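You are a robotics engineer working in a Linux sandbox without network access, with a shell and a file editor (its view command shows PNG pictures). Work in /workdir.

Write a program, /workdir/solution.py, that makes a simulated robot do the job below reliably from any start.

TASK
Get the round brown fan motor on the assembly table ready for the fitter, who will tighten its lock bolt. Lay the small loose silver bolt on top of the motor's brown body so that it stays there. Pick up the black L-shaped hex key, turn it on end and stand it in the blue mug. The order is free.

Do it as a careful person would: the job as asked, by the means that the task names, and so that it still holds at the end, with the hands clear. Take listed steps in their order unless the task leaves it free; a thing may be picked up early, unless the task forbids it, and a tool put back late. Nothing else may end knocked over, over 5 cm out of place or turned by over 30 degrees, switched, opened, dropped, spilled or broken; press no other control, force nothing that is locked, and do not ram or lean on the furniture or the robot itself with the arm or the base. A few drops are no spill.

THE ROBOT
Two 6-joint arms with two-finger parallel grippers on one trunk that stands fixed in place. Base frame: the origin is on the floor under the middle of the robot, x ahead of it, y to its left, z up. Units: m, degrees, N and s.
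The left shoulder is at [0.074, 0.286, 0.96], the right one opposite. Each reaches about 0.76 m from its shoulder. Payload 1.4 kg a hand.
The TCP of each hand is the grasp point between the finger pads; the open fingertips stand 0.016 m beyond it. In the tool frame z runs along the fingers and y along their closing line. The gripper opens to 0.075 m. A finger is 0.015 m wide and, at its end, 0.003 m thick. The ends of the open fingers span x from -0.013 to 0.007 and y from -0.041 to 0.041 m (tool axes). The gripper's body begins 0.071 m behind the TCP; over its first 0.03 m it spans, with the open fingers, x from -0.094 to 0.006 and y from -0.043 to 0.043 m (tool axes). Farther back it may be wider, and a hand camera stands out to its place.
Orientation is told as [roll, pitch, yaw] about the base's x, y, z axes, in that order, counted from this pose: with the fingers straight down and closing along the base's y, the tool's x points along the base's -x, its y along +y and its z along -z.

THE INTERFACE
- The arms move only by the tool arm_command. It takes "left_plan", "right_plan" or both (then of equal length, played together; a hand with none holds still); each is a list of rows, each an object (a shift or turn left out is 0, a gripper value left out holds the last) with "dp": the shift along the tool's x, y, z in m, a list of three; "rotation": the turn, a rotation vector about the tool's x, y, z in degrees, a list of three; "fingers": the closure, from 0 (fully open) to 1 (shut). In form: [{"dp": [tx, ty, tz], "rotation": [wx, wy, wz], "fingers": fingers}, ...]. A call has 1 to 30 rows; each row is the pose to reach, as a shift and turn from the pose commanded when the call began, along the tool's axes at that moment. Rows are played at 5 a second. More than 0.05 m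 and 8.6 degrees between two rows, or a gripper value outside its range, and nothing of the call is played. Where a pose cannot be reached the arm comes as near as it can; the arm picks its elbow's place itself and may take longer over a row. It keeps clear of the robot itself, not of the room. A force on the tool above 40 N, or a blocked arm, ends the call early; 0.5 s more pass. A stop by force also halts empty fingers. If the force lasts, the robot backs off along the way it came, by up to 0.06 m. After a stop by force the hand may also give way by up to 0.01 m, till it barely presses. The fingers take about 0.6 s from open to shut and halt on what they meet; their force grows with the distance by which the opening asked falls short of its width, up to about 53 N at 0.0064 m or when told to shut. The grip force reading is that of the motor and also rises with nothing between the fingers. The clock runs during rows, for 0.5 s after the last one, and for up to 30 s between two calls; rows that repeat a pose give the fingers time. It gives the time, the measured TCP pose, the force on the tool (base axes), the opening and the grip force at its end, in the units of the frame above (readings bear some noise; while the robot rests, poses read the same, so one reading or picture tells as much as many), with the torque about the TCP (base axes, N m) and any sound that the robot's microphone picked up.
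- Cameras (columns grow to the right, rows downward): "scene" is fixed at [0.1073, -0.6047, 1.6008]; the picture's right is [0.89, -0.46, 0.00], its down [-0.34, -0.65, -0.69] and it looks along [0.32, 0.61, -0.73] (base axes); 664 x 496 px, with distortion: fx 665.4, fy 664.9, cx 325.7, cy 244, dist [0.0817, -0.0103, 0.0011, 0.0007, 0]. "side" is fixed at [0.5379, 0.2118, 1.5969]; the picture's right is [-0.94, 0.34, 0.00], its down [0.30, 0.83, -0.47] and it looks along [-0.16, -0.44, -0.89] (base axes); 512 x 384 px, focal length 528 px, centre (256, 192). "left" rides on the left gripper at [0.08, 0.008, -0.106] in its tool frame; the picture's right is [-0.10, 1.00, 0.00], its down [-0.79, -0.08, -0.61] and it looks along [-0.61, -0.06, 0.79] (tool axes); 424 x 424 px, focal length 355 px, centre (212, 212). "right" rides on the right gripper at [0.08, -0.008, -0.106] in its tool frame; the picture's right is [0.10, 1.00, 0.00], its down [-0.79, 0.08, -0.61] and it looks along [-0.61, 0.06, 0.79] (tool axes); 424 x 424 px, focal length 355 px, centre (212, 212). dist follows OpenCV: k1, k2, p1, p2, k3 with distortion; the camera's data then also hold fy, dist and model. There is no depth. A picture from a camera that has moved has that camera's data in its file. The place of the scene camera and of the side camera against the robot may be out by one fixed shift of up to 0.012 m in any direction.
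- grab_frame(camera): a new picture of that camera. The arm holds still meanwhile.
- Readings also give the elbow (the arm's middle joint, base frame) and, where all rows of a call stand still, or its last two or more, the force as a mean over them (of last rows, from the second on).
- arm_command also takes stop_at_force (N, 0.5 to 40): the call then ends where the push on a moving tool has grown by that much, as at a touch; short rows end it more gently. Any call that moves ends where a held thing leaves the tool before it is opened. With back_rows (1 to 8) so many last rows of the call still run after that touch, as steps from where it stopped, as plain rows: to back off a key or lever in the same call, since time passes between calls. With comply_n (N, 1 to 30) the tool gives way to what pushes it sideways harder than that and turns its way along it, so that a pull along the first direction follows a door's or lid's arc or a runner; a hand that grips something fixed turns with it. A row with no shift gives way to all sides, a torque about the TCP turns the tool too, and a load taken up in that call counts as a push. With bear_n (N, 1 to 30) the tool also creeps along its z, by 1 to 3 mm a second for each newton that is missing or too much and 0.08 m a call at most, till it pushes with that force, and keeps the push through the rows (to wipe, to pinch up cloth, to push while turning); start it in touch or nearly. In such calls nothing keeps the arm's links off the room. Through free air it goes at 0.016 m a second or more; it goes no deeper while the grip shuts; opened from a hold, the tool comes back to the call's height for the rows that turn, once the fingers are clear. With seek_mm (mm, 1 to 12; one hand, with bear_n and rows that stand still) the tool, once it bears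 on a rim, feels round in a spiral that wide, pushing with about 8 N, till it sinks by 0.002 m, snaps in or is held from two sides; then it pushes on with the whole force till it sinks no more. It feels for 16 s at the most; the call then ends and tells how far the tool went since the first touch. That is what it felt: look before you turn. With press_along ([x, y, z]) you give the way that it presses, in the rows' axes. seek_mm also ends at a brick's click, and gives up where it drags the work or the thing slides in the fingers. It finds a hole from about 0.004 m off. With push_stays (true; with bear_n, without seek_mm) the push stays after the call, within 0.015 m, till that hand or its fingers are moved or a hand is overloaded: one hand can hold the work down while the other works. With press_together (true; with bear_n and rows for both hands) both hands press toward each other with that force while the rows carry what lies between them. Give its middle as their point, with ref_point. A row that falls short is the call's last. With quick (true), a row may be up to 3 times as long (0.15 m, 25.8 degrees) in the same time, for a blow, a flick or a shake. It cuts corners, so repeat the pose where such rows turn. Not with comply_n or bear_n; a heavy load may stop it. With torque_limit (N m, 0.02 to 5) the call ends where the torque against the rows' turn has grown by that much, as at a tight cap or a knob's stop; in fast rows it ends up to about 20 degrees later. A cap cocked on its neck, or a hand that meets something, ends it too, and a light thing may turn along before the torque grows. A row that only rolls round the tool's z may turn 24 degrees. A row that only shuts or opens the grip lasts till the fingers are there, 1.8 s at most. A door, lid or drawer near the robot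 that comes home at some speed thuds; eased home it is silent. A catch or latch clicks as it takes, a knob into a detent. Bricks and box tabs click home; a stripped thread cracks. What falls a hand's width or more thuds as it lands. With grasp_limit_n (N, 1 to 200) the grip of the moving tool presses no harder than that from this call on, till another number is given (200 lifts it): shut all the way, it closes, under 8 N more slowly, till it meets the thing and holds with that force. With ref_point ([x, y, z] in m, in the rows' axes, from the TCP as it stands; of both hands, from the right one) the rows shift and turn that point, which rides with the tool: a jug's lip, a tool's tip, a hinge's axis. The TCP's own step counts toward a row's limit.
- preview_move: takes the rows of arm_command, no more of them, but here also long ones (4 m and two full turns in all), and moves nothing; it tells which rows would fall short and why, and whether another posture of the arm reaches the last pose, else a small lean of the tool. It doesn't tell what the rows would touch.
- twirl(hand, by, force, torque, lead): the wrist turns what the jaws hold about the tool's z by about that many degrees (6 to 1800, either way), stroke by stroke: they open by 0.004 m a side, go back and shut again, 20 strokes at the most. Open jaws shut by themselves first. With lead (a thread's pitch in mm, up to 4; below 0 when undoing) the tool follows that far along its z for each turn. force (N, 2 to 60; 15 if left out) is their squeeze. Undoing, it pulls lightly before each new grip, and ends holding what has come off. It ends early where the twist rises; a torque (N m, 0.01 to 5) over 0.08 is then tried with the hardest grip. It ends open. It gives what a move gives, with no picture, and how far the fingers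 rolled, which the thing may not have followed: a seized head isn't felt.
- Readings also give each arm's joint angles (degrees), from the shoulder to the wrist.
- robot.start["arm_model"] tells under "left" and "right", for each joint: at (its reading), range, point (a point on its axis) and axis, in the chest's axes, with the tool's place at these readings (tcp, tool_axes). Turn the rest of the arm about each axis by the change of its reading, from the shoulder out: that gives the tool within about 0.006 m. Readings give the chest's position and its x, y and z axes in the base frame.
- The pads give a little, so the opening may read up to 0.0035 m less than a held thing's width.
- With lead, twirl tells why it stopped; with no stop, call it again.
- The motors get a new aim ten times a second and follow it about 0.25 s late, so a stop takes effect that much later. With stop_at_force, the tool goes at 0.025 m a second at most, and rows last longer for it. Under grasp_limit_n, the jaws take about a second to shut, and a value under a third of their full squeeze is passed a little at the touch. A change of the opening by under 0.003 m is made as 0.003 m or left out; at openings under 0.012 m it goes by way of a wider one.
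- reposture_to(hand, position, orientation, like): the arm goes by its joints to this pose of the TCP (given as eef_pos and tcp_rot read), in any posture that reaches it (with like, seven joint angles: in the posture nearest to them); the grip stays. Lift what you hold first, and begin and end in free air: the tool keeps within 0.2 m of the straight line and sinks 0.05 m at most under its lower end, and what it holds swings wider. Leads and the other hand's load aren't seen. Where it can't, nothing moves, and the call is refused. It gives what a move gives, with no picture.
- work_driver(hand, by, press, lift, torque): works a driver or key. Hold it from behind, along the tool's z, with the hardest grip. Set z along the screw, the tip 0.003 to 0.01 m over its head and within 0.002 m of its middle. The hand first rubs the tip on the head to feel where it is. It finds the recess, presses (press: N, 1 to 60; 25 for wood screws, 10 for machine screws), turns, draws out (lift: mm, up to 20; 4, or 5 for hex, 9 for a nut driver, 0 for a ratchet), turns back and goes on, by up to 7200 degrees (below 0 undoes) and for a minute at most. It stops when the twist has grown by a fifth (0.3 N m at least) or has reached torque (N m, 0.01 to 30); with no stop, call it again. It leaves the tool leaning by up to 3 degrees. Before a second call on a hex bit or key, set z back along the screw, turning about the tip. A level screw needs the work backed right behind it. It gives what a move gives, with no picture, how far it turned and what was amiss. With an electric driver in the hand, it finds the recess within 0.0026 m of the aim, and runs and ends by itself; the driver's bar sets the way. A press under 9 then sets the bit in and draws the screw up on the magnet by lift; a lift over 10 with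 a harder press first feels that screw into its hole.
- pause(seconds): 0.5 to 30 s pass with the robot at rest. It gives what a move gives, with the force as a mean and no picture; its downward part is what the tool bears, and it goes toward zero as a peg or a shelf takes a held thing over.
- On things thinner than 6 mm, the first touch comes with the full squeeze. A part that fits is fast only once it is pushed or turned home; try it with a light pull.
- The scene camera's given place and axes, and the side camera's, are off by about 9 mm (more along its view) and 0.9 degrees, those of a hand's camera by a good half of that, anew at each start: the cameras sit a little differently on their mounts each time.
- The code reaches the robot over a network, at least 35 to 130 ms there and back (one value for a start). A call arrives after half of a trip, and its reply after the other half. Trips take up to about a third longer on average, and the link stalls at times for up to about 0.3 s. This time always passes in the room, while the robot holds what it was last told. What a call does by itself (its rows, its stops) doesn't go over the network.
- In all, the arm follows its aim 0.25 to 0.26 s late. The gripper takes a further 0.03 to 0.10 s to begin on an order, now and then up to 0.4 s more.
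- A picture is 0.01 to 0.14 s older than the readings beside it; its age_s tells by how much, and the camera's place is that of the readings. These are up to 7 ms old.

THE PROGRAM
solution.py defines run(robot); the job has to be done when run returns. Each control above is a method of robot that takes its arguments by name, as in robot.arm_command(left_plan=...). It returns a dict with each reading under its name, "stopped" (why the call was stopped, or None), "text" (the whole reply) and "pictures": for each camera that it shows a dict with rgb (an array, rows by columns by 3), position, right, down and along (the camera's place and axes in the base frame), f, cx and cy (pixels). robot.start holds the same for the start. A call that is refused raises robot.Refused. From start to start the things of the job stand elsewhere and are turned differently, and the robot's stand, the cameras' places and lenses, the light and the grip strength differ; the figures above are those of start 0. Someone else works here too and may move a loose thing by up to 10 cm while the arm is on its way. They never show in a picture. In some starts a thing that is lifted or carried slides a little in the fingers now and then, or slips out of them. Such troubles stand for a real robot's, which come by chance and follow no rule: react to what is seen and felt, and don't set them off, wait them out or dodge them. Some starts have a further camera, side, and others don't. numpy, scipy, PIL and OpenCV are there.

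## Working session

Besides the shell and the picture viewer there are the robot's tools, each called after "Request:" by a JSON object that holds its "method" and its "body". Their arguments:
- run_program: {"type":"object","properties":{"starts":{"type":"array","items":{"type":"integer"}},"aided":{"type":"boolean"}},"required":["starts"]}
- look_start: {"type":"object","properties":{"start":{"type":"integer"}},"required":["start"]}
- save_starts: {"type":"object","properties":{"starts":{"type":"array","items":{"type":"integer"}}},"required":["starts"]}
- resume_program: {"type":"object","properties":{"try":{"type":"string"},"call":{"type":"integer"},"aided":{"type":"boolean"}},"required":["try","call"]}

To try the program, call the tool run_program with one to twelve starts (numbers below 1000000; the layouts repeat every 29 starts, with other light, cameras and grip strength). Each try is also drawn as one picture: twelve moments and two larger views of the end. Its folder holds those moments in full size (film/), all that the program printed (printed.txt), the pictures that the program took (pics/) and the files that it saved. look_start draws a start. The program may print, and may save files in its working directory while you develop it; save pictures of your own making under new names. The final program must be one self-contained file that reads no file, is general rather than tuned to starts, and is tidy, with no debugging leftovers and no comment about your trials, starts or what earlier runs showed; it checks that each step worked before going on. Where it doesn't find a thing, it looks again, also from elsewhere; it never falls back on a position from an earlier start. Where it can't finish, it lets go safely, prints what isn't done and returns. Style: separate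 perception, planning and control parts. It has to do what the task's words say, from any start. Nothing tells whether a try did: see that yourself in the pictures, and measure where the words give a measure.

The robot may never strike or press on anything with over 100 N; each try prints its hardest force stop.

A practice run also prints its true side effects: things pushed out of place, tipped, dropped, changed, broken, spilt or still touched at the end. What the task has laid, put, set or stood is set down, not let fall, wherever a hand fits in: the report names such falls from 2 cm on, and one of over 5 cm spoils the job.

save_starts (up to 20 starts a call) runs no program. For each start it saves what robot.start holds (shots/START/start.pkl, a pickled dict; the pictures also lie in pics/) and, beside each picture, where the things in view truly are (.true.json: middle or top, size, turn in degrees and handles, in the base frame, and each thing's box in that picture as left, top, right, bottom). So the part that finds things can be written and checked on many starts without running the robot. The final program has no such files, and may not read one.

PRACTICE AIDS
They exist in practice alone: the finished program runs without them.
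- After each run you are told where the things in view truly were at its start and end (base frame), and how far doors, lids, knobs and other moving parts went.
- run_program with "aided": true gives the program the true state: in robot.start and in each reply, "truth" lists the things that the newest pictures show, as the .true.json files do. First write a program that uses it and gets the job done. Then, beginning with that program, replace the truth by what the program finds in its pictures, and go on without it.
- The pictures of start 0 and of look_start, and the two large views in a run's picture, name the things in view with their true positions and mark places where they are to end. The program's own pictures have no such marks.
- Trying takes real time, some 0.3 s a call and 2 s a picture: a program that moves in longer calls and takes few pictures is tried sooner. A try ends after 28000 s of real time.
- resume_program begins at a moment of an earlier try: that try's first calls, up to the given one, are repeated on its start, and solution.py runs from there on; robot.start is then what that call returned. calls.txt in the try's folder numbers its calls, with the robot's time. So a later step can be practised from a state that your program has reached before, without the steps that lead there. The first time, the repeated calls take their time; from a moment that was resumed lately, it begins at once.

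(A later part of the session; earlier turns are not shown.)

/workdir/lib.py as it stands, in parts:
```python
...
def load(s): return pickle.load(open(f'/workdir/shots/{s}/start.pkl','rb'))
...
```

View /workdir/view/a.png

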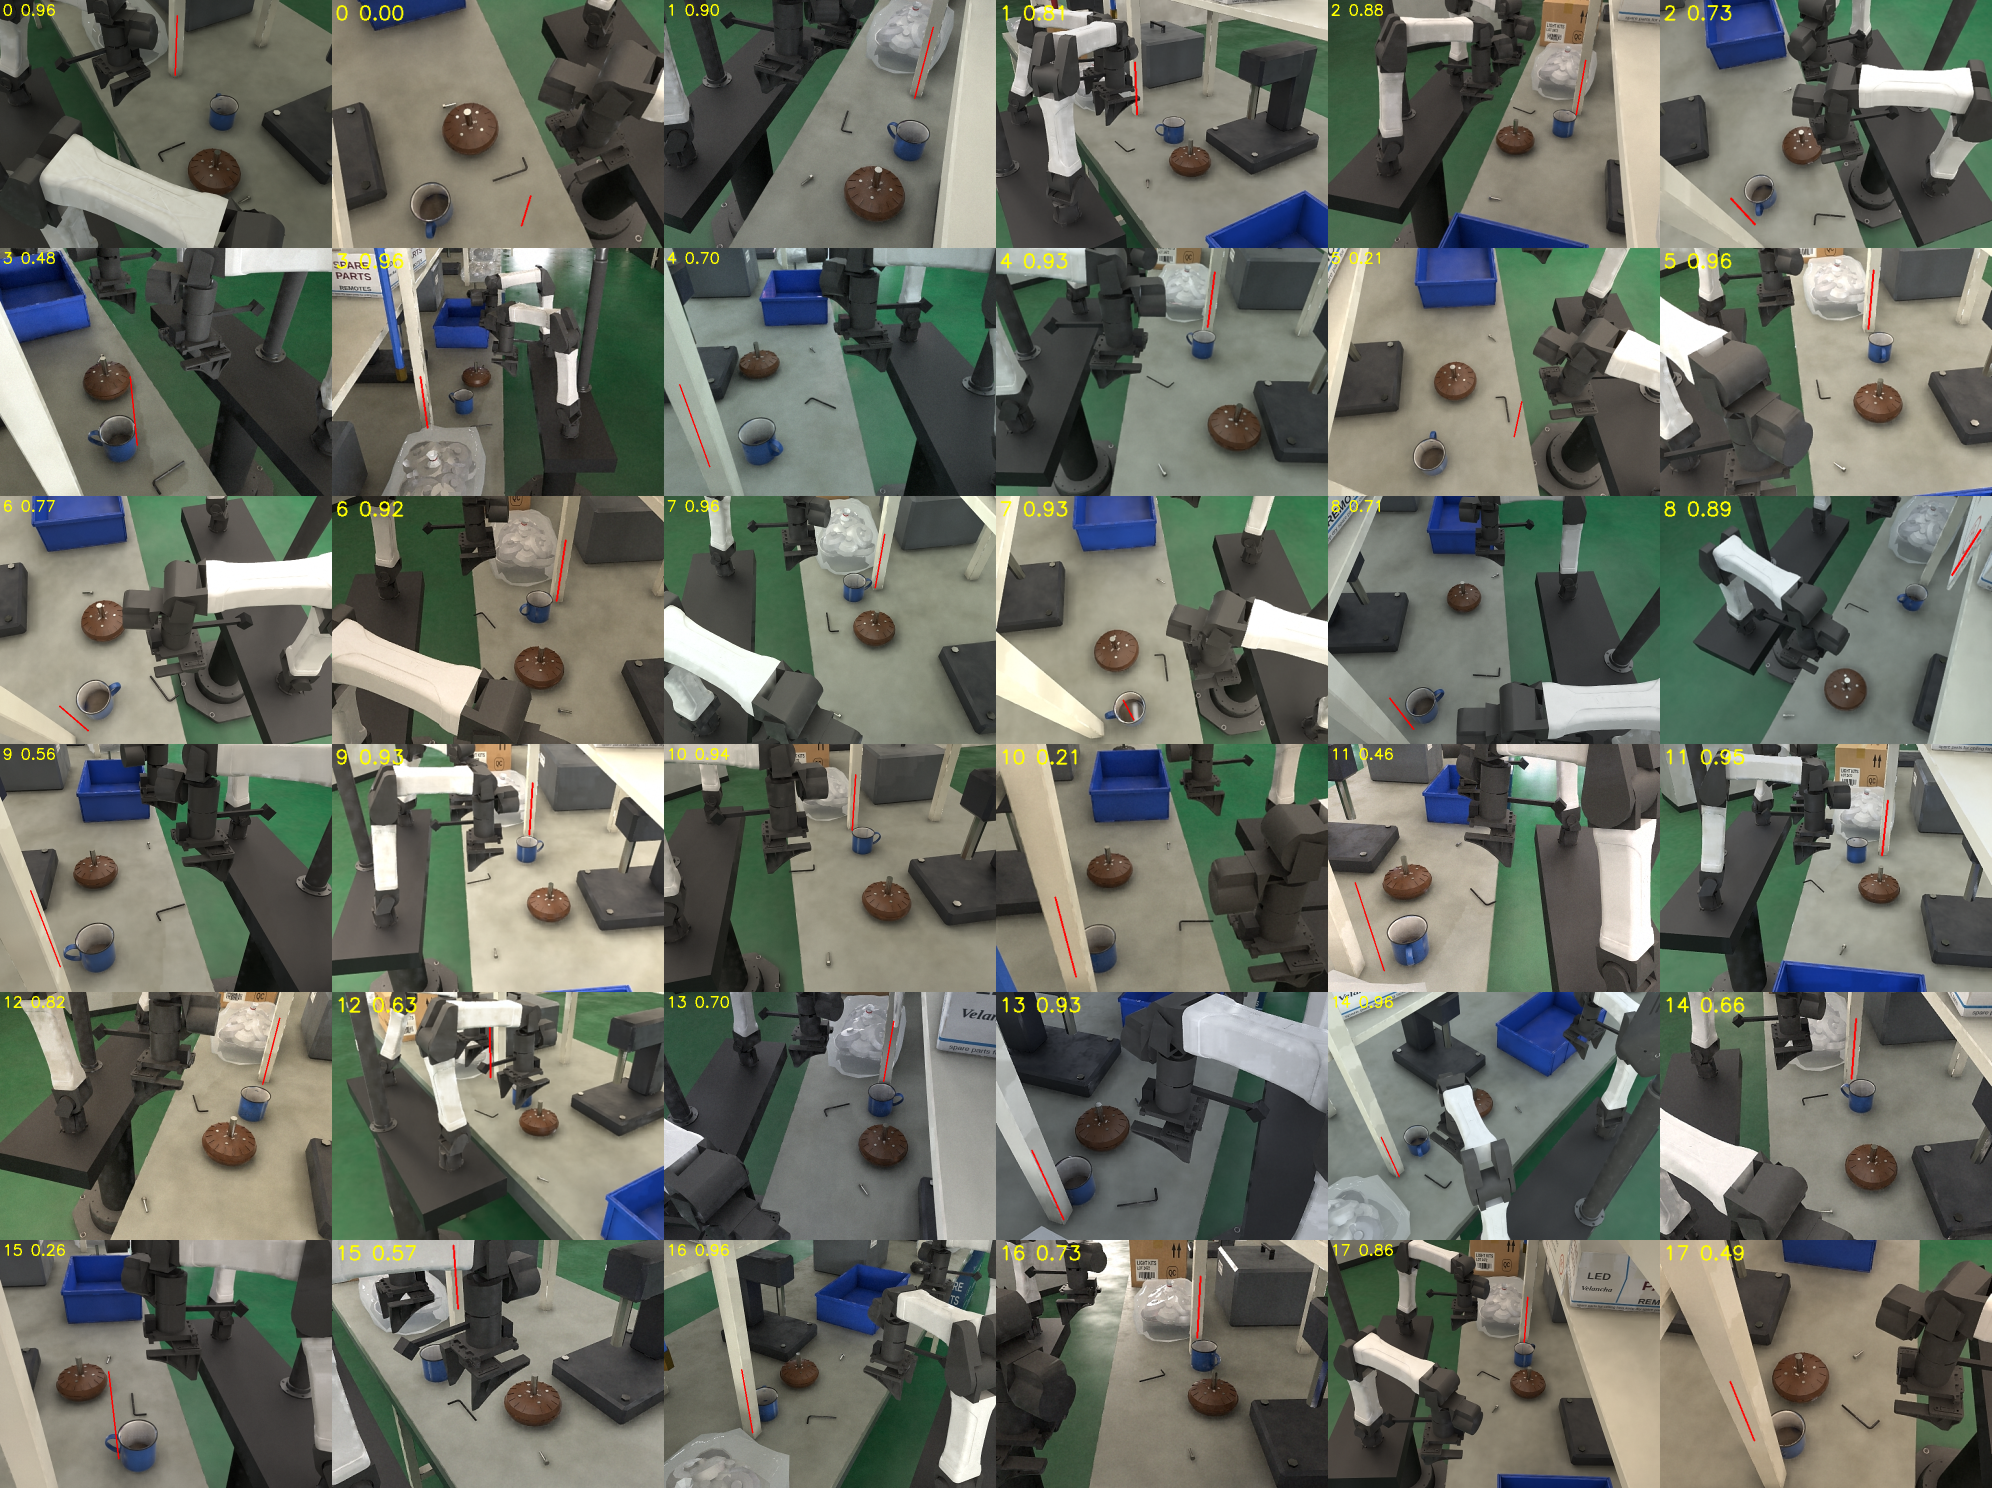

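```bash
cd /workdir
python3 - <<'EOF'
import lib,os,numpy as np
L=np.array([np.r_[lib.load(s)['left_eef_pos'],lib.load(s)['right_eef_pos']] for s in os.listdir('shots')]); print(L.min(0),L.max(0),(L[:,1]-L[:,4]).min())
import pickle
log=pickle.load(open('runs/007_start1/log.pkl','rb'))
for n,k,o in log:
    if 'bear_n' in k: print(repr(o['text'][:330]),[x for x in o if not x.startswith(('left','right'))])
EOF
```

```text
[ 0.2516  0.0211  1.0103  0.2121 -0.5133  1.0079] [ 0.3178  0.2999  1.0139  0.3244 -0.0458  1.0343] 0.1847
'time: 23.2\nleft_eef_pos: [0.271, 0.05, 1.0126]\nleft_tcp_rot: [-1.7, -1.0, -0.1]\nleft_force: [0.1, 0.0, -0.2]\nleft_mean force: [-0.16, 0.22, -0.21]\nleft_wrist_torque: [-0.03, -0.02, 0.0]\nleft_gripper_width: 0.075\nleft_finger_force: 0.0\nleft_joint angles: [44.2, 17.7, 0.0, 76.4, 83.9, 89.4, 44.1]\nleft_elbow: [0.1319, 0.2299, 1.211' ['stopped', 'text', 'time', 'chest position', 'chest axes', 'truth', 'pictures']
'time: 34.2\nleft_eef_pos: [0.271, 0.05, 1.0126]\nleft_tcp_rot: [-1.7, -1.0, -0.1]\nleft_force: [0.6, -0.5, 0.4]\nleft_mean force: [-0.11, 0.07, 0.07]\nleft_wrist_torque: [-0.02, 0.01, 0.01]\nleft_gripper_width: 0.075\nleft_finger_force: 0.1\nleft_joint angles: [44.2, 17.7, 0.0, 76.4, 83.9, 89.4, 44.1]\nleft_elbow: [0.1319, 0.2299, 1.2112' ['stopped', 'text', 'time', 'chest position', 'chest axes', 'truth', 'pictures']
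'time: 45.3\nleft_eef_pos: [0.271, 0.05, 1.0126]\nleft_tcp_rot: [-1.7, -1.0, -0.1]\nleft_force: [0.6, 0.3, -0.7]\nleft_mean force: [0.01, 0.3, -0.16]\nleft_wrist_torque: [0.02, 0.03, 0.01]\nleft_gripper_width: 0.075\nleft_finger_force: 0.0\nleft_joint angles: [44.2, 17.7, 0.0, 76.4, 83.9, 89.4, 44.1]\nleft_elbow: [0.1319, 0.2299, 1.2112]\n' ['stopped', 'text', 'time', 'chest position', 'chest axes', 'truth', 'pictures']
'time: 57.3\nleft_eef_pos: [0.271, 0.05, 1.0126]\nleft_tcp_rot: [-1.7, -1.0, -0.1]\nleft_force: [0.5, -0.3, -0.2]\nleft_mean force: [-0.03, 0.21, -0.16]\nleft_wrist_torque: [0.04, -0.03, -0.05]\nleft_gripper_width: 0.075\nleft_finger_force: 0.0\nleft_joint angles: [44.2, 17.7, 0.0, 76.4, 83.9, 89.4, 44.1]\nleft_elbow: [0.1319, 0.2299, 1.2' ['stopped', 'text', 'time', 'chest position', 'chest axes', 'truth', 'pictures']
```

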